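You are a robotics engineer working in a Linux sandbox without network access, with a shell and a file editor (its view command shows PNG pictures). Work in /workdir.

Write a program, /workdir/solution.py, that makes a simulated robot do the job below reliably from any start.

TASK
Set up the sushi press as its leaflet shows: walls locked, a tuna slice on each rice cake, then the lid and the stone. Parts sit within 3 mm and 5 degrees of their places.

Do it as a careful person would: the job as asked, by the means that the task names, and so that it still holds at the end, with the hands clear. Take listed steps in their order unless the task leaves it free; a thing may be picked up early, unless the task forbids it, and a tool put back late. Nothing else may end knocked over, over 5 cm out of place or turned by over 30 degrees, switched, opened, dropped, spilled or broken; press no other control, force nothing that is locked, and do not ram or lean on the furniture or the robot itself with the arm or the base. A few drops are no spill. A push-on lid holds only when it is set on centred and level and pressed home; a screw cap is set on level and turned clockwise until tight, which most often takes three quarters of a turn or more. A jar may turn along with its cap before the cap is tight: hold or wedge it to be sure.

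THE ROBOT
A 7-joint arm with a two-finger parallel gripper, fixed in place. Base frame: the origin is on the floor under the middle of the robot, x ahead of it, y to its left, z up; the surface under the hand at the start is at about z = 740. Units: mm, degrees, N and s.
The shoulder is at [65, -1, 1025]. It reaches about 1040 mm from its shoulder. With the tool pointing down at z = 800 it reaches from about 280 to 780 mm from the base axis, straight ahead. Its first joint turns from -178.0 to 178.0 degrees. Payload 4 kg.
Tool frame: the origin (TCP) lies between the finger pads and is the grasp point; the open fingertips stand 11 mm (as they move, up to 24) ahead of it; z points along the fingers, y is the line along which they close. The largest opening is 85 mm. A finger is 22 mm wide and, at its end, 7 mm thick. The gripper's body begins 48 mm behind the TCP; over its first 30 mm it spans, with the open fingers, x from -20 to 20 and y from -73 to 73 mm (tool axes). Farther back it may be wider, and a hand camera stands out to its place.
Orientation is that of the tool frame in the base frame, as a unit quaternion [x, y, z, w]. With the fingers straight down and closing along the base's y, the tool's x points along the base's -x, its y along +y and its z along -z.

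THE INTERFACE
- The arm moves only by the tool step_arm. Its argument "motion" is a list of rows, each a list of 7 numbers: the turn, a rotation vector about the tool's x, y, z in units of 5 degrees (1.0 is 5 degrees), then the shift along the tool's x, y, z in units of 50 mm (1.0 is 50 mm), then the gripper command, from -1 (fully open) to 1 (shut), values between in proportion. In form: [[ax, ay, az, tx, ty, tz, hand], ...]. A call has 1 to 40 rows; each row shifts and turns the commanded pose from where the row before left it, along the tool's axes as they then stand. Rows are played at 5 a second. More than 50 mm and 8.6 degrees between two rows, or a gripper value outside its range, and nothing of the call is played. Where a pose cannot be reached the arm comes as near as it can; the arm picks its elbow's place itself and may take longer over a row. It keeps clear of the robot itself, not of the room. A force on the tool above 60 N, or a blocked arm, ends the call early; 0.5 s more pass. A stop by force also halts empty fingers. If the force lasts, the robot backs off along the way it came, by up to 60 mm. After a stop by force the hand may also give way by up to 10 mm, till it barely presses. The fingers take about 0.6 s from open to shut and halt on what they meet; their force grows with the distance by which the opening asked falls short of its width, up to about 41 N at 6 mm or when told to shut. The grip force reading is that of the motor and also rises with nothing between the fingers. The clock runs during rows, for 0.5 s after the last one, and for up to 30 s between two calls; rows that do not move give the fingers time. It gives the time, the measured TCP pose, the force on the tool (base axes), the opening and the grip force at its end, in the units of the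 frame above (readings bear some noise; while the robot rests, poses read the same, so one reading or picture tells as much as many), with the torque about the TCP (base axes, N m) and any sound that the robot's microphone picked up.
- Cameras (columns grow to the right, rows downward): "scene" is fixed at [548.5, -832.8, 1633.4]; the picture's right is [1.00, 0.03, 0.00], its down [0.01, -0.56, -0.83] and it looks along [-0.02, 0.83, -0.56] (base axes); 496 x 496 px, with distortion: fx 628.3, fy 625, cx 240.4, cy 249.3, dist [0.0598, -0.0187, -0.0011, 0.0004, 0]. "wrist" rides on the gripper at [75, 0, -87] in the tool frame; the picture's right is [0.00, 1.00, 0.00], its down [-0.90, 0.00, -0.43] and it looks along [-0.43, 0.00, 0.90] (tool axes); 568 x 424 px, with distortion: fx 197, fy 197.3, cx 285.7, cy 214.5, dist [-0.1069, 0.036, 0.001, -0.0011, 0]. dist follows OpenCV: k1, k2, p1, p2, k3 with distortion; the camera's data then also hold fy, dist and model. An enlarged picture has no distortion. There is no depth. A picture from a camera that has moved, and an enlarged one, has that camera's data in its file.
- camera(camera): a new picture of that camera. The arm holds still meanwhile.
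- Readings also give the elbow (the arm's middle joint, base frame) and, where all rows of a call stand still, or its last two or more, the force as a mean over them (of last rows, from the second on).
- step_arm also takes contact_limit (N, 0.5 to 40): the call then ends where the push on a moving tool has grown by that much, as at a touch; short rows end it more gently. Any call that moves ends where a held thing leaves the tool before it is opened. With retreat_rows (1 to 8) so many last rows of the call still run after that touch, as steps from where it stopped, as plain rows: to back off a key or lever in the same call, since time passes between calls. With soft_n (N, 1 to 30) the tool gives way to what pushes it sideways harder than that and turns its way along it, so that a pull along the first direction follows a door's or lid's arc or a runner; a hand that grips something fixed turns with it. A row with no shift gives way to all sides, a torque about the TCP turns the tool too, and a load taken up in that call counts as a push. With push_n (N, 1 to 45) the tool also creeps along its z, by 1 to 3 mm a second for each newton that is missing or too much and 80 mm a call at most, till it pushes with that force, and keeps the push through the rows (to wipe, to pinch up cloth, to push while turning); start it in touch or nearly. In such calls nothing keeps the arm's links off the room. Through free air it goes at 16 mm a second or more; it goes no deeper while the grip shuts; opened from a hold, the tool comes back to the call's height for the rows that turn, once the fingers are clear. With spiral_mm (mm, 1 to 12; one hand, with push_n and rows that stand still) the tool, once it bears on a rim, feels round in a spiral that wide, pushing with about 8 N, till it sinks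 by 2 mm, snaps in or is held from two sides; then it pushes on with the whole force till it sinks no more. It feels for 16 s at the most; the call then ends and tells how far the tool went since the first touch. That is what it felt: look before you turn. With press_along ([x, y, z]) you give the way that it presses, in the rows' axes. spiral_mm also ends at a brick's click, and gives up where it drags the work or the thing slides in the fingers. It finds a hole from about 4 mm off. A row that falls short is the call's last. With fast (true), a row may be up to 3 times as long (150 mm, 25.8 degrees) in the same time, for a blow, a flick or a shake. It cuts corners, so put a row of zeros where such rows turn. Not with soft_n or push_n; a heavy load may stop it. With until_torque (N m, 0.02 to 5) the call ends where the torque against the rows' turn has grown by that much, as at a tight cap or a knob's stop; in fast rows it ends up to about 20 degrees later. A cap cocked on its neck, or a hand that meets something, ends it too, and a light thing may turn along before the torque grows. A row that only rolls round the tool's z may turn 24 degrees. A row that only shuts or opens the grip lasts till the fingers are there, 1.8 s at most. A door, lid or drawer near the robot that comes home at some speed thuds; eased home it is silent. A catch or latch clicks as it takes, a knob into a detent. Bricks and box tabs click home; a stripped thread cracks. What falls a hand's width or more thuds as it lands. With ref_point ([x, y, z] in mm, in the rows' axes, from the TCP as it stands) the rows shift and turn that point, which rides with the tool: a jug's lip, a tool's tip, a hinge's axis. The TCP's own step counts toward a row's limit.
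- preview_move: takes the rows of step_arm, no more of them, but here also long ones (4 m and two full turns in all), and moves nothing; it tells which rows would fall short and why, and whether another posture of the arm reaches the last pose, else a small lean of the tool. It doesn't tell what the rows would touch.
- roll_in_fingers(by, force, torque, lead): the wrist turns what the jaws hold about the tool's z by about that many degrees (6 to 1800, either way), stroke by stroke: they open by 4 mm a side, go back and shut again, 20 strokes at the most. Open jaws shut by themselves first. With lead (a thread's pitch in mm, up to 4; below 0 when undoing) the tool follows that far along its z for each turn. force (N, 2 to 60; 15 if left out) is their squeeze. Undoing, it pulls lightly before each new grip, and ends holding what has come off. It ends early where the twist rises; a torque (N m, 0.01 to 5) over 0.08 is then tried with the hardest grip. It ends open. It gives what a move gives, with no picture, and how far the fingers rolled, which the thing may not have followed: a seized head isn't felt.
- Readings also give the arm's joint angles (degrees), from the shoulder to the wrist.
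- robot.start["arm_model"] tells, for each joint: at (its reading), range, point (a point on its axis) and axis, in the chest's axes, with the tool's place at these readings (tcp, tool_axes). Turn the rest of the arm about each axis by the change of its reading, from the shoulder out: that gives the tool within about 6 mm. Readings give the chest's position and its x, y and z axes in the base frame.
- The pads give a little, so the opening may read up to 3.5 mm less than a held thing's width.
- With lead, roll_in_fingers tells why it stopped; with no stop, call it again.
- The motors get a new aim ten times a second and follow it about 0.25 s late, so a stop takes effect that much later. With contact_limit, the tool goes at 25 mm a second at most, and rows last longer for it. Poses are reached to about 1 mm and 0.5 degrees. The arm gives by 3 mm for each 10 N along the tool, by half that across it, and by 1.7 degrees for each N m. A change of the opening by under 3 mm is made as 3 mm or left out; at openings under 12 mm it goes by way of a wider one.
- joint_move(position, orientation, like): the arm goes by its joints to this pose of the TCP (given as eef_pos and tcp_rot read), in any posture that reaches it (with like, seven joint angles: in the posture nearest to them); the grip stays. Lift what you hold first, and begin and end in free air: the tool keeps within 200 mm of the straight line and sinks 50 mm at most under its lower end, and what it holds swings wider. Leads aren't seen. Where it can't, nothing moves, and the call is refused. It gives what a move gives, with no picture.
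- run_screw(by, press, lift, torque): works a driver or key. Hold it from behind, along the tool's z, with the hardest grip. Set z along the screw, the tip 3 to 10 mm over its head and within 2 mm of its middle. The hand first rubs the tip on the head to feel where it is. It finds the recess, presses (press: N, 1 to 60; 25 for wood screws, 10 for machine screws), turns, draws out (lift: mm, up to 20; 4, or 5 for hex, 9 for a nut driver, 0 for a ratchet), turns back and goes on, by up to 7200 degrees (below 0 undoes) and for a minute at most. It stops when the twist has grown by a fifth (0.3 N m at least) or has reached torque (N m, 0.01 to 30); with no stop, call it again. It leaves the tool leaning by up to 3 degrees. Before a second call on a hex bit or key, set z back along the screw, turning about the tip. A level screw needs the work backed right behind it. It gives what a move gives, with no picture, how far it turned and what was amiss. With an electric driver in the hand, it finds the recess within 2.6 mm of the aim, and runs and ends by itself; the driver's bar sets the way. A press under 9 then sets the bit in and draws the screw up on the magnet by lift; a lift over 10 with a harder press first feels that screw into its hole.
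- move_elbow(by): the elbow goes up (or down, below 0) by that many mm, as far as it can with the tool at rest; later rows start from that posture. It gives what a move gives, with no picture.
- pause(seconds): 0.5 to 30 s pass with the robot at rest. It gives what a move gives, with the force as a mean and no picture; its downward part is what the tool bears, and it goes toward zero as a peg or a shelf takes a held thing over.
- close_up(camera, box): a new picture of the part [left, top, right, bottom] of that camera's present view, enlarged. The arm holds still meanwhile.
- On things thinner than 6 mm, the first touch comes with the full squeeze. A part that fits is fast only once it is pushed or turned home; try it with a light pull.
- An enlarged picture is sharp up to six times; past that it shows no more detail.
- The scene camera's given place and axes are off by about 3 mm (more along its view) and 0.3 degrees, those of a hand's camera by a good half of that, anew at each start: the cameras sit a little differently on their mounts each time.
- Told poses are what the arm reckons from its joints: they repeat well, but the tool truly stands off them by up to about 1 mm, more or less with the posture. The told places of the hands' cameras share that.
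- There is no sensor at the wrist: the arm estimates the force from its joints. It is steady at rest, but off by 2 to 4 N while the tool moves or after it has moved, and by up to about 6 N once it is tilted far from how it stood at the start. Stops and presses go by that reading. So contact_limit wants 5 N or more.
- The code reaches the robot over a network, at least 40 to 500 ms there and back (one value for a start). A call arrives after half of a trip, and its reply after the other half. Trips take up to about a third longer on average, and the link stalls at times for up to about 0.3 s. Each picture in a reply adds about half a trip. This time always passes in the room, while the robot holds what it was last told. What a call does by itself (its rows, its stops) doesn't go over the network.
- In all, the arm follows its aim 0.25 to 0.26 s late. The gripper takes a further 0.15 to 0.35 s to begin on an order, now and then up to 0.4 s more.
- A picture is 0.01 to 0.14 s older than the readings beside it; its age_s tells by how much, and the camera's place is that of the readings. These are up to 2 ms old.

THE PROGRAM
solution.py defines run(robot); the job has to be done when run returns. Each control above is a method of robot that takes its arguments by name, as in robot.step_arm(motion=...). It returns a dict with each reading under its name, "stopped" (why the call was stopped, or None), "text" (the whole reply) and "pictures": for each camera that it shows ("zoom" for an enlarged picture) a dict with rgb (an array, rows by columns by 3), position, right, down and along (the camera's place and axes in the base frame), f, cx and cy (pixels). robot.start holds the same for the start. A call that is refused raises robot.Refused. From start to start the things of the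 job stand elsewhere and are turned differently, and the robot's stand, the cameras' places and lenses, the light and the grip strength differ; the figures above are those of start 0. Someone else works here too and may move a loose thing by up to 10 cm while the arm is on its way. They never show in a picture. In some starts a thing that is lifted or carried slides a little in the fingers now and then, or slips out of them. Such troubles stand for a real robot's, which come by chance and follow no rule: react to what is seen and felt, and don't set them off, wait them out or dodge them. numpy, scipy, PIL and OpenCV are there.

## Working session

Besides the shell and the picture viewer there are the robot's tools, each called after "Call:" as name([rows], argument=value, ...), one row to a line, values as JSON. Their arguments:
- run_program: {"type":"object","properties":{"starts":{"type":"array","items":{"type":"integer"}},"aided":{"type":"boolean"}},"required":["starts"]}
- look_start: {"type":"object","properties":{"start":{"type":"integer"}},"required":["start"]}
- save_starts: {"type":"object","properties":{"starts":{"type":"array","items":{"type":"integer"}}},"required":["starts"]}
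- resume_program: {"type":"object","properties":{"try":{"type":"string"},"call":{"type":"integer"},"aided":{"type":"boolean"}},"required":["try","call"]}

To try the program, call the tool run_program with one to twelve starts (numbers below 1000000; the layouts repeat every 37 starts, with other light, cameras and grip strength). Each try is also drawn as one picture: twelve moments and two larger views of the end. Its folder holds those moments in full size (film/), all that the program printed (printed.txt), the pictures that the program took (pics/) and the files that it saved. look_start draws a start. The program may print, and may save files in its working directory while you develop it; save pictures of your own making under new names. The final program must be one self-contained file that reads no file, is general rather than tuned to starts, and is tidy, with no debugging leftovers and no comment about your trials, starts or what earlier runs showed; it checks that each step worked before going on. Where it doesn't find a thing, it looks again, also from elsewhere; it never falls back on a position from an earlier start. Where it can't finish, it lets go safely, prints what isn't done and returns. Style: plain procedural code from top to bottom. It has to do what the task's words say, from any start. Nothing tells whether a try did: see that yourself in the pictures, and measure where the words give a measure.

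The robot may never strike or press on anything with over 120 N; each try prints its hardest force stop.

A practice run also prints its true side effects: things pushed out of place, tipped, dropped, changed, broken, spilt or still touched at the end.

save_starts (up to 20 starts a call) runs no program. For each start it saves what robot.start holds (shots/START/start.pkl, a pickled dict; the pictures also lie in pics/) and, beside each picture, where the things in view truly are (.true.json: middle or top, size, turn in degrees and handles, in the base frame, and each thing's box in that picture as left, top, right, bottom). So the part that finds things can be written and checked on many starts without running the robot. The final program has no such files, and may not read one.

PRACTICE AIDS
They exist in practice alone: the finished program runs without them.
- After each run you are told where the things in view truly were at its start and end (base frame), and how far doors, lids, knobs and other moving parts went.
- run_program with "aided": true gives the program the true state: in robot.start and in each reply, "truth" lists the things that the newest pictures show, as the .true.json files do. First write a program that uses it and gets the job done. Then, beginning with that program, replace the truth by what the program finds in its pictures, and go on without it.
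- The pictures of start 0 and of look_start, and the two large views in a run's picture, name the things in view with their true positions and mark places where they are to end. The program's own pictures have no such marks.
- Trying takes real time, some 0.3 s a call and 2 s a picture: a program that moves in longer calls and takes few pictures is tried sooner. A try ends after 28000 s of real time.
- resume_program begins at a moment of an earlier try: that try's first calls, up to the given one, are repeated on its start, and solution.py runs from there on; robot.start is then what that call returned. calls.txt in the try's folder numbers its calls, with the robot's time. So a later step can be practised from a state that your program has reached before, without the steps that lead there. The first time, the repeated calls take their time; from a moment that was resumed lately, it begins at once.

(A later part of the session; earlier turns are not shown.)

```bash
cd /workdir && cat src/e_arm.py src/f_plan.py
```

```text
# ---------------------------------------------------------------- the arm

SHOULDER = np.array([60.0, 0.0, 1025.0])
UPPER_ARM, FOREARM, HAND = 420.8, 314.4, 309.5
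STRETCH = 729.0  # the farthest that the wrist is asked to go from the shoulder
DOWN = np.diag([1.0, -1.0, -1.0])  # fingers down, the camera on the far side
SIGHT = np.array([-0.43, 0, 0.9])  # where the hand's camera looks, in the tool frame
ARM = {}  # the robot, its last readings and the opening asked of it


class Setback(Exception):
    """A step went wrong in a way that calls for a new look and another try."""


class GiveUp(Exception):
    """The job can't be finished."""


def tool_pose(readings=None):
    readings = readings or ARM["readings"]
    return pose(readings["eef_pos"], Rotation.from_quat(readings["tcp_rot"]).as_matrix())


def wrist_of(tool):
    return tool[:3, 3] - HAND * tool[:3, 2] - SHOULDER


def reachable(tool):
    """Whether the arm takes this pose, elbow up, with some room left in every joint."""
    wrist = wrist_of(tool)
    span = np.linalg.norm(wrist)
    if not 270 < span <= STRETCH + 0.5 or np.hypot(*wrist[:2]) < 190:
        return False
    dip = np.arccos((FOREARM ** 2 + span ** 2 - UPPER_ARM ** 2) / (2 * FOREARM * span))
    pitch = np.degrees(np.arccos(wrist[2] / span) + dip)
    hand = (turn(EZ, heading(wrist)) @ turn(EY, pitch)).T @ tool[:3, :3] @ turn(EZ, 180)
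    bend = np.degrees(np.arccos(np.clip(hand[2, 2], -1, 1)))
    roll = heading([hand[0, 0] + hand[1, 1], hand[1, 0] - hand[0, 1]])
    swivel = heading(hand[:, 2])
    if abs(swivel) > 110:
        swivel = wrapped(swivel + 180)
    return bend < 110 and abs(wrapped(roll - swivel)) < 160


def leaned(tool):
    """The pose, leaned outward about its TCP as far as the arm's length asks for."""
    if np.linalg.norm(wrist_of(tool)) <= STRETCH:
        return tool
    leans = np.arange(0, 60, 0.25)[:, None] * (turn(EZ, heading(tool[:3, 3] - SHOULDER)) @ -EY)
    wrists = tool[:3, 3] - HAND * Rotation.from_rotvec(np.radians(leans)).apply(tool[:3, 2])
    spans = np.maximum(np.linalg.norm(wrists - SHOULDER, axis=1), STRETCH)
    return nudged(tool, np.r_[leans[spans.argmin()], 0, 0, 0])


def to_polar(tool):
    """Bearing, range and height of a pose, its lean (two angles) and its twist."""
    offset = tool[:3, 3] - SHOULDER
    axes = turn(EZ, -heading(offset)) @ tool[:3, :3]
    lean = unit(np.cross(-EZ, axes[:, 2])) * np.arccos(np.clip(-axes[2, 2], -1, 1))
    twist = heading(Rotation.from_rotvec(-lean).apply(axes[:, 0]))
    return np.r_[heading(offset), np.hypot(*offset[:2]), tool[2, 3], np.degrees(lean[:2]), twist]


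def from_polar(polar):
    bearing = turn(EZ, polar[0])
    lean = Rotation.from_rotvec(np.radians([polar[3], polar[4], 0])).as_matrix()
    return pose(bearing @ [polar[1], 0, polar[2]] + SHOULDER * [1, 1, 0],
                bearing @ lean @ turn(EZ, polar[5]) @ DOWN)


def straight(start, end, step, turn_step=5):
    """Poses along the straight way, at most a step apart."""
    change = np.r_[turn_between(start, end), end[:3, 3] - start[:3, 3]]
    count = 1 + int(max(np.linalg.norm(change[3:]) / step, np.linalg.norm(change[:3]) / turn_step))
    return [nudged(start, change * (k + 1) / count) for k in range(count)]


def arc(start, end):
    """Poses that sweep round the robot, start and end gently, and don't wind up the wrist."""
    a, b = to_polar(start), to_polar(end)
    knots = [from_polar(a + (b - a) * t) for t in np.linspace(0, 1, 5)]
    count = 1 + int(sum(max(np.linalg.norm(q[:3, 3] - p[:3, 3]) / 33,
                            np.linalg.norm(turn_between(p, q)) / 6)
                        for p, q in zip(knots, knots[1:])))
    times = np.arange(count + 1) / count
    return [from_polar(a + (b - a) * t) for t in times - np.sin(2 * np.pi * times) / 22]


def play(path, **options):
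    """Sends the tool along these poses. Gives why it was stopped, or None."""
    rows, last = [], tool_pose()
    for goal in path:
        for here in straight(last, leaned(goal), 49, 8.4):
            step = inverse(last) @ here
            rows.append(np.r_[turn_between(np.eye(4), step) / 5, step[:3, 3] / 50,
                              1 - ARM["opening"] / 42.5].tolist())
            last = here
    for first in range(0, len(rows), 40):
        ARM["readings"] = ARM["robot"].step_arm(motion=rows[first:first + 40], **options)
        if ARM["readings"]["stopped"]:
            return ARM["readings"]["stopped"]
    return None


def follow(path):
    """Moves through free air."""
    stopped = play(path)
    if stopped:
        raise Setback(stopped)


def settle(goal, within_mm=0.35):
    """Goes straight to a pose nearby and works off what is left."""
    for _ in range(4):
        here = tool_pose()
        if (np.linalg.norm(here[:3, 3] - goal[:3, 3]) < within_mm
                and np.linalg.norm(turn_between(here, leaned(goal))) < 0.7 * within_mm):
            return
        follow(straight(here, goal, 15))
    if np.linalg.norm(tool_pose()[:3, 3] - goal[:3, 3]) > 3:
        raise Setback("the arm doesn't get to its pose")


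def feel_to(goal, force):
    """Goes straight to a pose or to a touch. Gives how far short of the pose it ended."""
    way = unit(goal[:3, 3] - tool_pose()[:3, 3])
    stopped = play(straight(tool_pose(), goal, 5), contact_limit=force)
    if stopped and "left the tool" in stopped:
        raise Setback(stopped)
    return (goal[:3, 3] - tool_pose()[:3, 3]) @ way


def set_opening(width):
    """Drives the fingers to an opening. Gives the opening that results."""
    ARM["opening"] = float(np.clip(width, 0, 85))
    ARM["readings"] = ARM["robot"].step_arm(motion=[[0] * 6 + [1 - ARM["opening"] / 42.5]])
    return ARM["readings"]["gripper_width"]


def snap(points=None):
    """An enlarged picture of these points, or of all that lies ahead of the fingers."""
    first, tool = ARM["robot"].start, tool_pose()
    picture = first["pictures"]["wrist"]
    size = np.array(picture["rgb"].shape[1::-1])
    low, high = size * [0.19, 0], size * [0.81, 0.63]
    if points is not None:
        camera = inverse(tool_pose(first)) @ told_camera(picture)
        local = apply(inverse(tool @ camera), points)
        rays = local[:, :2] / np.maximum(local[:, 2:], 30)
        rays *= 1 + picture["dist"][0] * np.minimum((rays ** 2).sum(1, keepdims=True), 0.8)
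        pixels = picture["f"] * rays + [picture["cx"], picture["cy"]]
        low = np.clip(pixels.min(0) - 14, 0, size - 80)
        high = np.clip(pixels.max(0) + 14, low + 80, size)
    reply = ARM["robot"].close_up(camera="wrist", box=[int(v) for v in (*low, *high)])
    return make_view(reply["pictures"]["zoom"], tool, ARM["readings"]["gripper_width"])

# ---------------------------------------------------------------- choosing grips and ways

# The parts as last seen, the outline of the robot and of all places where parts were (extent,
# with its sides as the fence), and what the survey adds about the table.
WORK = {"parts": [], "base": None, "held": None, "extent": SHOULDER[None, :2]}
FOOD = ("rice cake", "tuna slice")
BOARD = 8.0  # the height allowed for whatever flat thing covers the table
# Where a part may be held: closing axis, middle and half sizes of the piece between the pads,
# and offsets along the part.
HOLDS = {
    "long wall": [(k, (0, 0, 0), (102, 6, 24), (0, -20, 20, -42, 42, -62, 62)) for k in (1, 2)],
    "short wall": [(k, (0, 0, 0), (50, 6, 24), (0, -14, 14, -28, 28)) for k in (1, 2)],
    "lid": [(0, (0, 0, 8), (8, 20, 9), (-48, 48)), (1, (0, 0, -9), (74, 25, 8), (0, -20, 20))],
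    "stone": [(k, (0, 0, 0), (37, 23, 22.5), (0, -12, 12)) for k in (0, 1, 2)],
    "rice cake": [(k, (0, 0, 0), (23.5, 23.5, 10), (0,)) for k in (0, 1)],
    "tuna slice": [(k, (0, 0, 0), (23, 23, 5.5), (0,)) for k in (0, 1)],
}


def all_but(part):
    """The known parts without this one, or without the one that it is a planned stand-in for."""
    return [other for other in WORK["parts"] if other is not part.get("of", part)]


def cloud(part):
    model = SHAPES[part["kind"]]
    return apply(part["pose"], np.vstack([model["edges"][:, 0], model["faces"][:, 0]]))


def corners(boxes):
    return np.vstack([list(itertools.product(*box.T)) for box in boxes])


def beyond_fence(spots):
    return (spots @ WORK["fence"][:, :2].T + WORK["fence"][:, 2]).max(-1)


def whole_hand(width):
    """The hand with its camera and the wrist behind it."""
    return np.vstack([hand_boxes(width), [[(38, -22, -112), (92, 22, -76)],
                                          [(-42, -42, -HAND - 40), (42, 42, -150)]]])


@functools.cache
def grips(kind):
    """The ways to hold a part: tool poses in the part's frame, widths, and how poor each is."""
    pad = np.array([(x, 0, -z) for x in spread(-11, 11, 3, 0) for z in spread(0, 24, 1, 0)])
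    found = []
    for (axis, middle, half, offsets), angle in itertools.product(HOLDS[kind], range(48)):
        across, half = np.eye(3)[axis], np.array(half)
        along = turn(across, 7.5 * angle) @ np.eye(3)[axis - 1]
        axes = np.array([np.cross(across, along), across, along]).T
        face = np.argmax(abs(along) / half)
        for offset, depth in itertools.product(offsets, (22, 16, 13, 10.5, 9, 7.5)):
            short = (half[face] - depth + 11 * abs(axes[face, 0])) / abs(along[face])
            tip = pose(middle + offset * EX - short * along, axes)
            sides = [apply(tip, pad + side * (half[axis] - 0.5) * EY) for side in (1, -1)]
            touched = [points[within(SHAPES[kind]["boxes"], points)] for points in sides]
            area = 3.1 * min(len(points) for points in touched)
            if area > 60:
                lever = np.linalg.norm(np.cross(np.vstack(touched).mean(0), across))
                cost = 300 / area + (lever / 40) ** 2 + 0.3 * depth * (kind in FOOD)
                found += [(tip @ pose(-fingertip(2 * half[axis]) * EZ, turn(EZ, roll)),
                           2 * half[axis], cost) for roll in (0, 180)]
    return [np.array(column) for column in zip(*found)]


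def obstacles(part):
    """Points on all that a hand at this part may meet, the part itself included."""
    points = [cloud(other) for other in all_but(part)]
    foot = cloud(part)[:, 2].min()
    level = TABLE + BOARD if foot < TABLE + 2 else min(foot, TABLE + BOARD)
    covered = WORK["covered"][np.hypot(*(WORK["covered"] - part["pose"][:2, 3]).T) < 170]
    points = np.vstack(points + [cloud(part), np.c_[covered, np.full(len(covered), level)]])
    return points[np.linalg.norm(points - part["pose"][:3, 3], axis=1) < 330]


def clearance(tool, width, opening, points):
    """The least gap between the points and a hand that opens from width to opening.

    The hand must also keep above the table, and near the room that the job's things take up.
    """
    boxes = whole_hand(opening)
    boxes[:4, 1, 2] += fingertip(width) - fingertip(opening)
    hand = apply(tool, corners(boxes))
    gap = min(hand[:, 2].min() - TABLE,
              (70 + 0.5 * (hand[:, 2] - TABLE) - beyond_fence(hand[:, :2])).min())
    local = apply(inverse(tool), points)
    local = local[(abs(local[:, :2]) < 105).all(1) & (local[:, 2] < 35)][:, None]
    gaps = np.maximum(boxes[:, 0] - local, local - boxes[:, 1]).max(-1)
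    return min(gap, (gaps - 5 * (boxes[:, 1, 2] < -40)).min(initial=99))


def room_for_hand(tool, width, points, plays):
    """How far the fingers can open past the width here, and what that lack of room costs."""
    for play_mm in plays:
        if width + play_mm <= 85 and clearance(tool, width, width + play_mm, points) > 0.9:
            return width + play_mm, 12 / play_mm
    tight = clearance(tool, width, width + plays[-1], points)
    return width + plays[-1], 8 - 2 * tight if tight > -1.5 else np.inf


def posture_cost(tool):
    if not reachable(leaned(tool)):
        return np.inf
    lean = np.linalg.norm(turn_between(tool, leaned(tool)))
    return (lean / 2.5) ** 2 + (to_polar(tool)[5] / 130) ** 4 if lean < 6 else np.inf


def drop_height(kind, tool, width, points):
    """How far above this pose the fingers have to stay, so that food drops the rest of the way."""
    lift = 0
    while kind in FOOD and lift < 45:
        gap = clearance(shifted(tool, lift * EZ), width, width + 6, points)
        if gap > 1:
            break
        lift += 1.2 - gap
    return lift


def best_move(part, goals, steepest, takes):
    """The best grip that takes a part to one of the goals, where the tool tilts by steepest at most.

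    takes keeps what has been worked out about each grip on the part as it lies.
    """
    frames, widths, costs = grips(part["kind"])
    start = part["pose"] @ frames
    options = []
    for goal in goals:
        end = goal @ frames
        tilts = np.degrees(np.arccos(np.clip([-start[:, 2, 2], -end[:, 2, 2]], -1, 1)))
        over = [np.linalg.norm(tools[:, :3, 3] - HAND * tools[:, :3, 2] - SHOULDER, axis=1)
                - STRETCH for tools in (start, end)]
        aslant = np.degrees(np.arccos(-end[:, 2, :3] @ SIGHT)) - 26
        total = (costs + ((tilts / 22) ** 2 + (np.maximum(over, 0) / 20) ** 2).sum(0)
                 + (np.maximum(aslant, 0) / 18) ** 2)
        low = np.minimum(*[tools[:, 2, 3] + fingertip(widths) * tools[:, 2, 2]
                           - 11 * abs(tools[:, 2, 0]) for tools in (start, end)])
        usable = (tilts[0] < 62) & (tilts[1] < steepest) & (np.max(over, 0) < 32) & (low > TABLE)
        around = obstacles({"kind": part["kind"], "pose": goal, "of": part.get("of", part)})
        options += [(total[k], k, goal, around) for k in np.nonzero(usable)[0]]
    here, best, tried = obstacles(part), {"cost": np.inf}, 0
    for cost, k, goal, there in sorted(options, key=lambda option: option[0]):
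        if cost + 2 > best["cost"] or tried > 150:
            break
        if k not in takes:
            strain = posture_cost(start[k])
            opening, lack = (room_for_hand(start[k], widths[k], here, (18, 12, 8, 5))
                             if strain < np.inf else (0, 0))
            takes[k] = opening, strain + lack
        cost += takes[k][1]
        if cost < best["cost"]:
            cost += posture_cost(goal @ frames[k])
        if cost < best["cost"]:
            tried += 1
            lift = drop_height(part["kind"], goal @ frames[k], widths[k], there)
            goal = shifted(goal, lift * EZ)
            release, lack = room_for_hand(goal @ frames[k], widths[k], there, (12, 6))
            if cost + lack + lift / 20 < best["cost"]:
                best = {"cost": cost + lack + lift / 20, "grip": frames[k], "width": widths[k],
                        "opening": takes[k][0], "release": release, "goal": goal, "lift": lift}
    return best if best["cost"] < np.inf else None


def spare_places(part, turns):
    """Sets of poses, with these axes, that put a part on the bare table: one set for each spot."""
    bare, spots = WORK["bare"].astype(np.uint8), WORK["spots"]
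    for other in all_but(part):
        outline = np.int32((cloud(other)[:, :2] - spots[0, 0]) / CELL)
        cv2.fillConvexPoly(bare, cv2.convexHull(outline), 0)
    room = CELL * cv2.distanceTransform(bare, cv2.DIST_L2, 3)
    worth = (np.minimum(room, 110) - 0.25 * abs(np.linalg.norm(spots - SHOULDER[:2], axis=-1) - 520)
             - 0.1 * np.linalg.norm(spots - WORK["base"]["pose"][:2, 3], axis=-1))
    worth[(room < 25) | (beyond_fence(spots) > 40)] = -np.inf
    while worth.max() > -np.inf:
        spot, places = spots.reshape(-1, 2)[worth.argmax()], []
        for axes in turns:
            place = pose([*spot, TABLE + abs(axes[2]) @ SHAPES[part["kind"]]["half"]], axes)
            foot = (cloud({"kind": part["kind"], "pose": place})[None, :, :2] - spots[0, 0]) / CELL
            if sample(room, foot).min() > 12:
                places.append(place)
        worth[np.linalg.norm(spots - spot, axis=-1) < (70 if places else 25)] = -np.inf
        if places:
            yield places


def all_round(rests):
    return [turn(EZ, yaw) @ rest for rest in rests for yaw in range(0, 360, 30)]


def nearer_upright(place):
    """The ways to lie that follow on this pose: a part is righted by way of standing on its end."""
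    return [RESTS[side] for side in
            (["+z"] if max(abs(place[2, 0]), place[2, 2]) > 0.7 else ["+x", "-x"])]


def plan(part, goals):
    """A move to one of the goals or, if there is none, to a stop on the table on the way there."""
    kind, takes = part["kind"], {}
    steepest = 10 if kind in FOOD else 47
    move = best_move(part, goals, steepest, takes)
    if move:
        return dict(move, in_press=True)
    for rests in (nearer_upright(part["pose"]), [levelled(part["pose"])[:3, :3]]):
        for places in itertools.islice(spare_places(part, all_round(rests)), 3):
            moves = filter(None, (best_move(part, [place], 62, takes) for place in places))
            ways = []
            for move in sorted(moves, key=lambda move: move["cost"])[:6]:
                there, retakes = {"kind": kind, "pose": move["goal"], "of": part}, {}
                onward = spare_places(there, all_round(nearer_upright(there["pose"])))
                ahead = best_move(there, goals, steepest, retakes)
                cost = ahead["cost"] if ahead else 8 + (
                    best_move(there, next(onward, []), 62, retakes) or {"cost": np.inf})["cost"]
                ways.append(dict(move, cost=move["cost"] + cost, in_press=False))
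            best = min(ways, key=lambda way: way["cost"], default=None)
            if best and best["cost"] < np.inf:
                return best
    return None


def travel(goal):
    """Goes up, across above all the parts, and down to the goal."""
    held, here = WORK["held"], tool_pose()
    points = corners(whole_hand(ARM["opening"]))
    if held:
        points = np.vstack([points, apply(inverse(held["grip"]), corners(SHAPES[held["kind"]]["boxes"]))])
    top = max([TABLE + 60] + [cloud(part)[:, 2].max() for part in WORK["parts"] if part is not held])
    across = [shifted(tool, EZ * max(0, top + 18 - apply(tool, points)[:, 2].min()))
              for tool in arc(here, goal)]
    up = straight(here, across[0], 22) if across[0][2, 3] > here[2, 3] + 1 else []
    down = straight(across[-1], goal, 22) if across[-1][2, 3] > goal[2, 3] + 1 else []
    follow(up + across[1:] + down)
```

```bash
cd /workdir && cat src/g_work.py; cat harness.py solution_harness.py exp2.py lg.sh sheet.py ed.py
```

```text
# ---------------------------------------------------------------- looking

STEPS = [(kind, pose(place, turn(EZ, yaw))) for kind, yaw, places in [
    ("long wall", 0, [(0, 32, 28), (0, -32, 28)]),
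    ("short wall", 90, [(81, 0, 28), (-81, 0, 28)]),
    ("rice cake", 0, [(0, 0, 22), (49.7, 0, 22), (-49.7, 0, 22)]),
    ("tuna slice", 0, [(0, 0, 37.5), (49.7, 0, 37.5), (-49.7, 0, 37.5)]),
    ("lid", 0, [(0, 0, 60)]),
    ("stone", 0, [(0, 0, 81.5)])] for place in places]  # the leaflet's steps, in the base's frame


def look_from(centre, side, out, height, twist=0, points=None):
    """A picture from above a spot beside the centre and farther out than it."""
    bearing, distance = to_polar(pose(centre))[:2]
    travel(from_polar([bearing + np.degrees(side / max(distance, 350)),
                       np.clip(distance + out, 280, 690), height, 0, 0, twist]))
    return snap(points)


def loose_parts():
    return [part for part in WORK["parts"] if "step" not in part and part["kind"] != "base"
            and part is not WORK["held"]]


def on_table(base):
    """A copy of the base, set level and at the height that it must have."""
    place = levelled(base["pose"])
    return dict(base, pose=shifted(place, (TABLE + 12 - place[2, 3]) * EZ))


def places_for(step):
    kind, place = STEPS[step]
    return [WORK["base"]["pose"] @ place @ pose(axes=turn(EZ, yaw))
            for yaw in range(0, 360, 90 if kind in FOOD else 180)]


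def in_place(part, step):
    """Whether a part, as measured, is where this step wants it."""
    goals = places_for(step)
    return (part["kind"] == STEPS[step][0]
            and np.linalg.norm(part["pose"][:3, 3] - goals[0][:3, 3]) < 2.7
            and min(np.linalg.norm(turn_between(part["pose"], goal)) for goal in goals) < 4.5)


def open_steps():
    return sorted(set(range(len(STEPS))) - {part.get("step") for part in WORK["parts"]})


def missing():
    wanted = ["base"] + [kind for kind, _ in STEPS]
    for part in WORK["parts"]:
        wanted.remove(part["kind"])
    return wanted


def take_stock(views, grid, feet):
    """Forgets the loose parts that aren't where they were, and searches for all that are missing."""
    for part in loose_parts():
        if sum(in_picture(view, project(view, part["pose"][:3, 3])[0], 40) for view in views) >= 2:
            trial, others = dict(part), all_but(part)
            fit(trial, views, others, (3, 2, 1.5), [3] * 6)
            if support(trial, views, others) < SEEN:
                WORK["parts"] = others
    likely = []
    if WORK["base"]:
        likely = [(STEPS[step][0], places_for(step)[0]) for step in open_steps()[:1]]
        likely += [(kind, WORK["base"]["pose"] @ pose((x, 0, foot + SHAPES[kind]["half"][2])))
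                   for kind in FOOD for foot in (12, 32) for x in range(-50, 51, 10)]
    WORK["parts"] += search(views, grid, missing(), WORK["parts"], feet, likely)
    if WORK["parts"]:
        hull = ConvexHull(np.vstack([WORK["extent"]] + [cloud(part)[:, :2] for part in WORK["parts"]]))
        WORK.update(extent=hull.points[hull.vertices], fence=hull.equations)


def survey(centre, twist=0, span=370):
    """Looks over the table to both sides of a spot, finds parts, and maps where it is bare."""
    sides, distance = np.linspace(-span, span, 6), to_polar(pose(centre))[1]
    views = [look_from(centre, side * distance / max(distance, 500), reach - distance, TABLE + 260,
                       twist) for reach, way in ((400, -1), (610, 1)) for side in sides[::way]]
    learn_tint(views)
    grid = gather(views, centre, span + 170, TABLE + 72)
    take_stock(views, grid, (TABLE + 1, TABLE + 7))
    bare = cv2.GaussianBlur(grid["table"][0], (0, 0), 0.8) > 0.45
    spots = grid["corner"][:2] + CELL * np.mgrid[:len(bare), :len(bare)][::-1].transpose(1, 2, 0)
    WORK.update(spots=spots, bare=bare, covered=spots[::2, ::2][~bare[::2, ::2]])
    return views


def look_near(centre):
    """Looks anew at all around a spot."""
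    top = max(cloud(part)[:, 2].max() for part in WORK["parts"])
    views = [look_from(centre, side, out, max(TABLE + 230, top + 50))
             for side, out in ((-100, -110), (100, -110), (100, 20), (-100, 20))]
    grid = gather(views, centre, 240, TABLE + 120)
    base = WORK["base"]
    if np.linalg.norm(base["pose"][:3, 3] - centre) < 200 and not measure_press(views):
        for found in search(views, grid, ["base"], [], [TABLE]):
            move_press(found["pose"] @ pose(axes=turn(EZ, 180 * (
                found["pose"][:3, 0] @ base["pose"][:3, 0] < 0))))
    take_stock(views, grid, TABLE + np.array([1, 7, 16, 24, 34, 44, 54, 64]))


def look_again(centre):
    """Looks round a spot and then, while a part is missing, at the press and all over the table."""
    look_near(centre)
    if missing():
        look_near(WORK["base"]["pose"][:3, 3])
    for twist, span in ((0, 370), (50, 480)):
        if missing():
            survey(WORK["base"]["pose"][:3, 3], twist, span)


def move_press(place):
    """Notes a new pose of the base, which takes along what has been put on it."""
    for part in WORK["parts"]:
        if "step" in part:
            part["pose"] = place @ inverse(WORK["base"]["pose"]) @ part["pose"]
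    WORK["base"]["pose"] = place


def measure_press(views):
    """Fits the base to new views. Gives whether it is still about where it was."""
    base, others = on_table(WORK["base"]), all_but(WORK["base"])
    fit(base, views, others, (5, 3, 1.5, 1, 0.8), [0.1, 0.1, 3, 5, 5, 0.5])
    if support(base, views, others) < SEEN:
        return False
    move_press(base["pose"])
    return True


def find_things():
    """Surveys the table where the first pictures hint at the base. Gives the survey's views."""
    robot = ARM["robot"]
    pictures = robot.start["pictures"]
    for swing in (25, -50, -25, 0):
        hints = []
        for view in (make_view(pictures["scene"]),
                     make_view(pictures["wrist"], tool_pose(), ARM["readings"]["gripper_width"])):
            learn_tint([view])
            hints += search([view], gather([view], SHOULDER + 300 * EX, 750, TABLE + 28),
                            ["base"], [], [TABLE])
        if hints:
            centre = max(hints, key=lambda hint: hint["support"] * hint["score"])["pose"][:3, 3]
            views = survey(centre)
            for base in [part for part in WORK["parts"] if part["kind"] == "base"]:
                WORK["base"] = base
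                if np.linalg.norm(base["pose"][:3, 3] - centre) > 100 or missing():
                    views += survey(base["pose"][:3, 3], 30)
                return views
        travel(from_polar([to_polar(tool_pose())[0] + swing, 450, TABLE + 330, 0, 0, 0]))
        pictures = {name: robot.camera(camera=name)["pictures"][name] for name in ("scene", "wrist")}
    raise GiveUp("the base isn't to be seen")


def calibrate(earlier):
    """Finds how the hand's camera sits by looking at the base from all round."""
    base = WORK["base"]
    for _ in range(3):
        views = [look_from(base["pose"][:3, 3], 0, 0, TABLE + height, twist, cloud(base))
                 for height, twist in [(260, 0), (260, 110), (140, 110), (140, 0), (140, -110),
                                       (260, -110)]]
        trial, others = on_table(base), all_but(base)
        fit(trial, views, others, (5, 4, 3, 2, 1.5, 1.2, 1, 1), [0.2, 0.2, 5, 9, 9, 0.1], True)
        if min(support(trial, [view], others) for view in views) > SEEN:
            base["pose"] = trial["pose"]
            for part in others:
                fit(part, earlier, WORK["parts"])
            return
        MOUNT[:] = 0
        look_near(base["pose"][:3, 3])
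    raise GiveUp("the base can't be measured")


def inspect(part):
    """Measures a part from two sides. Gives whether it is there."""
    centre, axes = part["pose"][:3, 3], part["pose"][:3, :3]
    across = axes[:, 1] if abs(axes[2, 1]) < 0.7 else axes[:, 2]
    out, side = (turn(EZ, -heading(centre - SHOULDER)) @ unit(across * [1, 1, 0]))[:2] * 85
    if side * wrapped(heading(tool_pose()[:3, 3] - SHOULDER) - heading(centre - SHOULDER)) < 0:
        out, side = -out, -side
    height = max(TABLE + 190, cloud(part)[:, 2].max() + 70)
    views = [look_from(centre, way * side, way * out - 45, height, 0, cloud(part)) for way in (1, -1)]
    others, trials = all_but(part), []
    for flip, roll in itertools.product((0, 180) if "wood" in SHAPES[part["kind"]]["colour"] else (0,),
                                        (None, 0, -6, 6)):
        place = part["pose"] @ pose(axes=turn(EX, flip + (roll or 0)))
        trial = {"kind": part["kind"], "pose": levelled(place) if roll is None else place}
        turns = 0.1 + 9 * abs(trial["pose"][2, :3]) if roll is None else [15] * 3
        fit(trial, views, others, (4, 3, 2, 1.2, 1), [*turns, 15, 15, 15])
        likely = 0.03 * trial["pose"][2, 2] + (roll is None) * (0.1 if part["kind"] in FOOD else 0.03)
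        trials.append((support(trial, views, others) + likely, trial["pose"]))
    part["pose"] = max(trials, key=lambda trial: trial[0])[1]
    return support(part, views, others) > SEEN


# ---------------------------------------------------------------- handling

SINKS = {"long wall": 8, "short wall": 48, "rice cake": 40, "tuna slice": 20, "lid": 9,
         "stone": 18}  # how deep each part goes in between others
# How far the fingers go into soft food, stage by stage: a few newtons, too little for a dent.
SQUEEZE = {"rice cake": (-1.6, 2.6), "tuna slice": (1.45,)}


def close_on(kind, width, more):
    """Grips a part: wood and stone firmly, food lightly, by so much more than at the first try."""
    if kind not in FOOD:
        if abs(set_opening(0) + 1 - width) > 3.2:
            raise Setback("the fingers didn't close on the " + kind)
        return
    for _ in range(4):
        for depth in SQUEEZE[kind]:
            set_opening(width - depth - more)
        ARM["readings"] = ARM["robot"].pause(seconds=0.8)
        if -2.8 < ARM["readings"]["gripper_width"] - ARM["opening"] < 1.15:
            return
        set_opening(width + 8)
    raise Setback("the fingers didn't close on the " + kind)


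def pick(part, move, more):
    """Takes hold of a part, after a last look from just above it."""
    back = pose(-45 * EZ)
    ARM["opening"] = move["opening"]
    travel(part["pose"] @ move["grip"] @ back)
    view = snap(cloud(part))
    level = abs(part["pose"][2, :3])
    fit(part, [view], WORK["parts"], (3, 2, 1.2, 1), [*(0.3 + 3 * level), *(4 - 3.5 * level)])
    if support(part, [view], WORK["parts"]) < SEEN:
        raise Setback("the " + part["kind"] + " isn't where it was")
    tool = part["pose"] @ move["grip"]
    settle(tool @ back, 0.7)
    if feel_to(tool, 6) > 2.5:
        follow(straight(tool_pose(), tool @ back, 15))
        raise Setback("the fingers met something beside the " + part["kind"])
    close_on(part["kind"], move["width"], more)
    missed = inverse(tool) @ tool_pose()
    part["grip"], part["from"] = move["grip"] @ pose(missed[:3, 3] * [1, 0, 1]), part["pose"]
    WORK["held"] = part
    follow(straight(tool_pose(), shifted(tool_pose(), 16 * EZ), 8))


def measure_grip(view):
    """Fits the held part to a view, as it may have slid. Gives whether it is borne out."""
    part, others, trials = WORK["held"], all_but(WORK["held"]), []
    closing = abs(part["grip"][:3, 1])
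    squash = closing * (1 - view["width"] / 2 / (closing @ SHAPES[part["kind"]]["half"]))
    turns = [3.5] * 3 if part["kind"] in FOOD else 0.5 + 3 * closing
    for swing, slide in itertools.product((0, -8, 8, -18, 18), (0, 6)):
        slid = pose(slide * EZ, turn(EY, swing)) @ inverse(part["grip"])
        trial = {"kind": part["kind"], "pose": view["tool"] @ slid,
                 "squash": squash * (part["kind"] in FOOD)}
        fit(trial, [view], others, (4, 2.5, 1.5, 1, 0.8), [*turns, *(3 - 2.5 * closing)])
        trials.append((support(trial, [view], others) - 0.1 * bool(swing) - 0.01 * slide,
                       trial["pose"]))
        if trials[-1][0] > 0.8:
            break
    score, place = max(trials, key=lambda trial: trial[0])
    if score > SEEN:
        part.update(pose=place, grip=inverse(place) @ view["tool"])
    return score > SEEN


def let_go(opening):
    set_opening(opening)
    WORK["held"] = None
    follow(straight(tool_pose(), tool_pose() @ pose(-50 * EZ), 13))


def put(move):
    """Takes the held part to the move's goal, aiming by a picture from just above it."""
    part, base = WORK["held"], WORK["base"]
    kind, in_press, local = part["kind"], move["in_press"], inverse(base["pose"]) @ move["goal"]
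    entry = max(0, SINKS[kind] - move["lift"]) if in_press else 0
    rise = (entry + 15) * EZ
    for _ in range(4):
        goal = base["pose"] @ local if in_press else move["goal"]
        above = shifted(goal, rise) @ part["grip"]
        if np.linalg.norm(above[:2, 3] - tool_pose()[:2, 3]) > 8:
            travel(above)
        settle(above, 1.5)
        part["pose"] = tool_pose() @ inverse(part["grip"])
        view = snap(np.vstack([cloud(part), cloud(base)]) if in_press else cloud(part))
        if not measure_grip(view):
            raise Setback("the " + kind + " doesn't show in the fingers")
        if in_press and not measure_press([view]):
            look_near(base["pose"][:3, 3])
            continue
        goal = base["pose"] @ local if in_press else move["goal"]
        tool = goal @ part["grip"]
        change = inverse(above) @ shifted(tool, rise)
        if np.linalg.norm(change[:3, 3]) > 4 or np.linalg.norm(turn_between(above, tool)) > 2.5:
            continue
        settle(shifted(tool, (entry + 3) * EZ))
        if kind in FOOD or (in_press and "wall" not in kind):
            short = feel_to(shifted(tool, 0.8 * EZ), 6)
        else:
            short = feel_to(shifted(tool, -3 * EZ), 7) - 3
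        if short < 2:
            part["pose"] = shifted(goal, -move["lift"] * EZ)
            let_go(move["release"])
            return
    raise Setback("the " + kind + " doesn't go into its place")


def set_aside(lost=False):
    """Lays the held part on the bare table as it hangs; only opens if it has been lost."""
    part = WORK["held"]
    part["pose"] = tool_pose() @ inverse(part["grip"])
    if ARM["readings"]["gripper_width"] > 5 and (measure_grip(snap(cloud(part))) or not lost):
        places = next(spare_places(part, all_round([levelled(part["pose"])[:3, :3]])), [part["from"]])
        tool = min((place @ part["grip"] for place in places),
                   key=lambda tool: (posture_cost(tool), abs(to_polar(tool)[5])))
        travel(shifted(tool, 25 * EZ))
        feel_to(shifted(tool, (1 if part["kind"] in FOOD else -5) * EZ), 6)
        part["pose"] = tool_pose() @ inverse(part["grip"])
    let_go(ARM["readings"]["gripper_width"] + 14)


def sits_right(part, step):
    """Looks whether a part has come to its place in the press."""
    views = []
    for shift in (0, 1):
        if shift:
            views.append(look_from(part["pose"][:3, 3], 0, -40, TABLE + 200, 0, cloud(WORK["base"])))
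        else:
            views.append(snap(np.vstack([cloud(WORK["base"]), cloud(part)])))
        if measure_press(views):
            fit(part, views, WORK["parts"], (3, 2, 1.2, 1), [2, 2, 4, 4, 4, 2])
            if support(part, views, WORK["parts"]) > SEEN and in_place(part, step):
                return True
    return False


def next_part(step):
    """The loose part for this step: one that lies in the press, or else the handiest."""
    kind, goal = STEPS[step][0], places_for(step)[0]
    if all(part["kind"] != kind for part in loose_parts()):
        look_again(goal[:3, 3])
    loose = [part for part in loose_parts() if part["kind"] == kind]
    if not loose:
        raise GiveUp("no loose " + kind + " is to be seen")
    gaps = [np.linalg.norm(part["pose"][:3, 3] - goal[:3, 3]) for part in loose]
    return loose[np.argmin([gap - 200 * max(part["pose"][2, 2], 2 * (gap < 110))
                            for part, gap in zip(loose, gaps)])]


def do_step(step):
    """Brings a part to its place in the press, by as many moves and tries as that takes."""
    more, stuck = 0, 0
    for _ in range(12):
        part = next_part(step)
        try:
            if not inspect(part):
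                raise Setback("the " + part["kind"] + " isn't where it was")
            for other in open_steps():
                if in_place(part, other):
                    part["step"] = other
                    return
            move = plan(part, places_for(step))
            if not move:
                stuck += 1
                raise (Setback if stuck < 3 else GiveUp)("there is no way to take the " + part["kind"])
            pick(part, move, more)
            put(move)
            if move["in_press"]:
                if not sits_right(part, step):
                    raise Setback("the " + part["kind"] + " doesn't sit right")
                part["step"] = step
                return
        except Setback as reason:
            print("Trying again:", reason)
            if WORK["held"]:
                set_aside(lost="left the tool" in str(reason))
                more = min(more + 0.4, 2)
            WORK["parts"] = all_but(part)
            look_again(part["pose"][:3, 3])
    raise GiveUp("the " + STEPS[step][0] + " can't be brought to its place")


def run(robot):
    ARM.update(robot=robot, readings=robot.start, opening=85.0)
    try:
        calibrate(find_things())
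        while open_steps():
            do_step(open_steps()[0])
    except (GiveUp, Setback, robot.Refused) as reason:
        print("Stopped:", reason)
        print("Not done:", ", ".join(STEPS[step][0] for step in open_steps()))
    if WORK["held"]:
        set_aside()
    here = to_polar(tool_pose())
    travel(from_polar([here[0], 420, TABLE + 260, 0, 0, 0]))
"""dev harness: logs what core does; solution.py = 'from harness import run'"""
import sys,pickle,time,traceback,os; sys.path.insert(0,'/workdir')
import numpy as np,cv2
import core as C
from tools import draw,desc
np.set_printoptions(suppress=True,precision=2,linewidth=200)
LOG=[];N=[0]
OUT=open('log.txt','w',buffering=1)
import builtins
def print(*a,**k): builtins.print(*a,file=OUT)
C.print=lambda *a:(print(*a),builtins.print('[%.0f]'%C.ARM['readings'].get('time',0),str(' '.join(map(str,a)))[:90]))
def P(*a): print('[%6.1f]'%C.ARM['readings'].get('time',0),*a)
def wrap(name,after=None,before=None):
    f=getattr(C,name)
    def g(*a,**k):
        if before: before(*a,**k)
        t=time.process_time()
        r=f(*a,**k)
        if after: after(r,time.process_time()-t,*a,**k)
        return r
    setattr(C,name,g)
def state(): return dict(parts=[dict(p) for p in C.WORK['parts']],mount=C.MOUNT.copy(),tint=dict(C.TINT))
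mv=C.make_view
def make_view(p,t=None,w=None):
    v=mv(p,t,w);v['n']=len(LOG)
    LOG.append(dict(picture={k:x for k,x in p.items()},tool=t,width=w,tag=TAG[0],**state()));VIEWS.append(v);return v
VIEWS=[];TAG=['']
C.make_view=make_view
def overlay(tag,k=1,parts=None):
    for v in VIEWS[-k:]:
        LOG[v['n']]['after']=state()
        cv2.imwrite('o%03d_%s.jpg'%(v['n'],tag),draw(v,parts or C.WORK['parts'])[...,::-1],[1,88])
def rel(p):
    T=C.inverse(C.WORK['base']['pose'])@p['pose']
    return 'rel %s rot %s'%(T[:3,3],C.turn_between(np.eye(4),T) if abs(T[0,0])>.99 and T[0,0]>0 else np.r_[np.degrees(T[2,1]),np.degrees(-T[2,0]),C.heading(T[:,0])])
def sup(p,k=1): return C.support(p,VIEWS[-k:],C.WORK['parts'])
def listing(*a,**k):
    for p in C.WORK['parts']:
        if 'step' not in p: print('      ',p['kind'],desc(p['pose']),'s%.2f'%p.get('support',0))
    P('missing',C.missing())
def tag(n): return lambda *a,**k:TAG.__setitem__(0,n)
wrap('survey',listing,tag('survey'))
wrap('look_near',lambda r,t,c:(P('look_near',c,'cpu %.0f'%t),listing(),overlay('near',4)),tag('near'))
wrap('calibrate',lambda r,t,e:P('mount',C.MOUNT,'base',desc(C.WORK['base']['pose'])),tag('calib'))
wrap('inspect',lambda r,t,p:(P('inspect',p['kind'],r,desc(p['pose']),'s%.2f'%sup(p,2)),overlay('inspect',2)),tag('inspect'))
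def plan_after(r,t,p,g):
    if 'of' not in p:
        P('plan',r and r['in_press'],'cpu %.1f'%t,r and 'cost %.1f width %g open %g release %g lift %.1f grip %s from %s to %s'%(r['cost'],r['width'],r['opening'],r['release'],r['lift'],r['grip'][:3,3],C.to_polar(p['pose']@r['grip']).round(),C.to_polar(r['goal']@r['grip']).round()))
wrap('plan',plan_after,lambda p,g:pickle.dump((C.WORK,p,g),open('plan%03d.pkl'%len(LOG),'wb')))
CUR=[None]
def closing(k,w,q):
    p=CUR[0];v=VIEWS[-1];P('  hover',desc(p['pose']),'s%.2f'%sup(p),'joints',np.round(C.ARM['readings']['joint angles']));overlay('hover')
wrap('close_on',None,closing)
wrap('pick',None,lambda p,*a:(tag('hover')(),CUR.__setitem__(0,p)))
wrap('put',None,tag('put'))
wrap('set_opening',lambda r,t,w:P('  opening',w,'->',r,C.ARM['readings']['finger_force']))
wrap('feel_to',lambda r,t,g,f:P('  feel short %.2f'%r,'side',(g[:3,3]-C.tool_pose()[:3,3]),'F',C.ARM['readings']['wrist_force'],C.ARM['readings']['stopped'] or ''))
G=[None]
def grip_after(r,t,v):
    p=C.WORK['held'];d=C.inverse(p['grip'])@G[0]
    P('  in hand',r,'s%.2f'%sup(p),'slid(tool)',C.inverse(p['grip'])[:3,3]-C.inverse(G[0])[:3,3],C.turn_between(C.inverse(G[0]),C.inverse(p['grip'])),'w',C.ARM['readings']['gripper_width'],'f',C.ARM['readings']['finger_force'],'joints',np.round(C.ARM['readings']['joint angles']));overlay('put')
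wrap('measure_grip',grip_after,lambda v:G.__setitem__(0,C.WORK['held']['grip']))
wrap('measure_press',lambda r,t,v:P('  press',r,desc(C.WORK['base']['pose']),'s%.2f'%sup(C.WORK['base'],len(v))))
wrap('sits_right',lambda r,t,p,s:(P('SITS',s,p['kind'],r,rel(p),'s%.2f'%sup(p)),overlay('sits')),tag('sits'))
wrap('play',lambda r,t,path,**k:r and not k and P('  STOP',r,C.tool_pose()[:3,3]))
LIMIT=[5]
def limit(c):
    LIMIT[0]-=1
    if LIMIT[0]<0: raise C.GiveUp('harness limit')
wrap('look_near',None,limit)
def run(robot):
    t=time.time()
    try: C.run(robot)
    except BaseException: traceback.print_exc(file=sys.stdout)
    P('end; open',C.open_steps());P('end; real %.0f s cpu %.0f s, pictures %d'%(time.time()-t,time.process_time(),len(LOG)))
    pickle.dump(LOG,open('log.pkl','wb'));pickle.dump(C.WORK,open('work.pkl','wb'))
import sys; sys.path.insert(0,'/workdir')
from harness import run
import numpy as np
def run(robot):
    for cam in ('wrist','scene'):
        r=robot.camera(camera=cam)
        print(r['eef_pos'],r['tcp_rot'])
        for t in r['truth'] if isinstance(r['truth'],list) else r['truth']['things']:
            if 'short' in t['name']: print({k:v for k,v in t.items() if k!='box'})
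#!/bin/bash
# lg.sh run-prefix [grep-pattern]
for d in /workdir/runs/$1*; do echo "== $(basename $d)"; grep -v '^       ' $d/log.txt | grep -E "${2:-.}" | sed 's/  */ /g; s/stopped in row/stop/; s/the force on the tool changed.*/force/; s/; the commanded pose.*//; s/joints.*//' | cut -c1-${3:-170}; done
"""sheet.py run i j k ... : log pictures with the model drawn as it stood afterwards"""
from tools import *
L=loadlog(sys.argv[1]);a=sys.argv[2:]
if not a: print(' '.join('%d:%s'%(i,e['tag']) for i,e in enumerate(L) if e['tag'] not in('survey','calib','near')));sys.exit()
ims=[]
for k in a:
    i=int(k.rstrip('r'));e=L[i];v=logview(e)
    im=draw(v,[] if k[-1]=='r' else e.get('after',e)['parts']);cv2.putText(im,'%d %s'%(i,e['tag']),(5,22),0,.7,(255,255,0),2);ims.append(im)
sheet(ims,3 if len(ims)>4 else 2,400)
def sub(f,*pairs):
    s=open('/workdir/src/'+f).read()
    for a,b in pairs:
        assert s.count(a)==1,(f,a,s.count(a))
        s=s.replace(a,b)
    open('/workdir/src/'+f,'w').write(s)
def cut(f,a,b,new=''):
    s=open('/workdir/src/'+f).read();i=s.index(a);j=s.index(b,i) if b else len(s)
    open('/workdir/src/'+f,'w').write(s[:i]+new+s[j:]);return s[i:j]
```

Call:
resume_program(try="018_start0", call=169, aided=true)

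```text
start 0: the program crashed; ended at 282 s after 1 calls; force stops 0; side effects: press end0 is still touched; picture: runs/019_start0/film.png
truly, at the start (base frame, mm): press base middle [359.0, 315.0, 752.0], turned -129.0 degrees; long press wall middle [259.0, 648.0, 772.0], turned -45.0 degrees; short press wall middle [150.0, 608.0, 770.0], turned 128.0 degrees; long press wall middle [270.0, 541.0, 772.0], turned -46.0 degrees; short press wall middle [433.0, 511.0, 746.0], turned 114.0 degrees; rice cake middle [491.0, 114.0, 754.0], turned -41.0 degrees; tuna slice middle [551.0, 62.0, 749.0], turned -41.0 degrees; rice cake middle [538.0, 168.0, 754.0], turned -41.0 degrees; tuna slice middle [598.0, 116.0, 749.0], turned -41.0 degrees; rice cake middle [585.0, 223.0, 754.0], turned -41.0 degrees; tuna slice middle [645.0, 171.0, 749.0], turned -41.0 degrees; press lid middle [91.0, 522.0, 765.0], turned -30.0 degrees; press stone middle [219.0, 358.0, 770.0], turned 100.0 degrees; draining board middle [231.0, 503.0, 747.0], turned -46.0 degrees; grinder nut middle [13.0, 734.0, 893.0], turned -45.0 degrees; grinder head middle [13.0, 734.0, 865.0], turned -45.0 degrees
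truly, at the end (base frame, mm): press base middle [359.0, 315.0, 752.0], turned -129.0 degrees; long press wall middle [383.0, 295.0, 780.0], turned -129.0 degrees; short press wall middle [585.0, 387.0, 790.0], turned 85.0 degrees; long press wall middle [334.0, 335.0, 780.0], turned -129.0 degrees; rice cake middle [491.0, 114.0, 754.0], turned -41.0 degrees; tuna slice middle [551.0, 62.0, 749.0], turned -41.0 degrees; rice cake middle [538.0, 168.0, 754.0], turned -41.0 degrees; tuna slice middle [598.0, 116.0, 749.0], turned -41.0 degrees; rice cake middle [585.0, 223.0, 754.0], turned -41.0 degrees; tuna slice middle [645.0, 171.0, 749.0], turned -41.0 degrees; press lid middle [89.0, 519.0, 765.0], turned -31.0 degrees; press stone middle [215.0, 354.0, 770.0], turned 99.0 degrees; sushi plate middle [568.0, 142.0, 744.0], turned -41.0 degrees; box leaflet middle [567.0, 694.0, 873.0], turned -45.0 degrees; press leaflet middle [874.0, 387.0, 873.0], turned -45.0 degrees; draining board middle [229.0, 499.0, 747.0], turned -47.0 degrees
Traceback (most recent call last):
  File "solution.py", line 5, in run
    print(r['eef_pos'],r['tcp_rot'])
          ~^^^^^^^^^^^
KeyError: 'eef_pos'
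```

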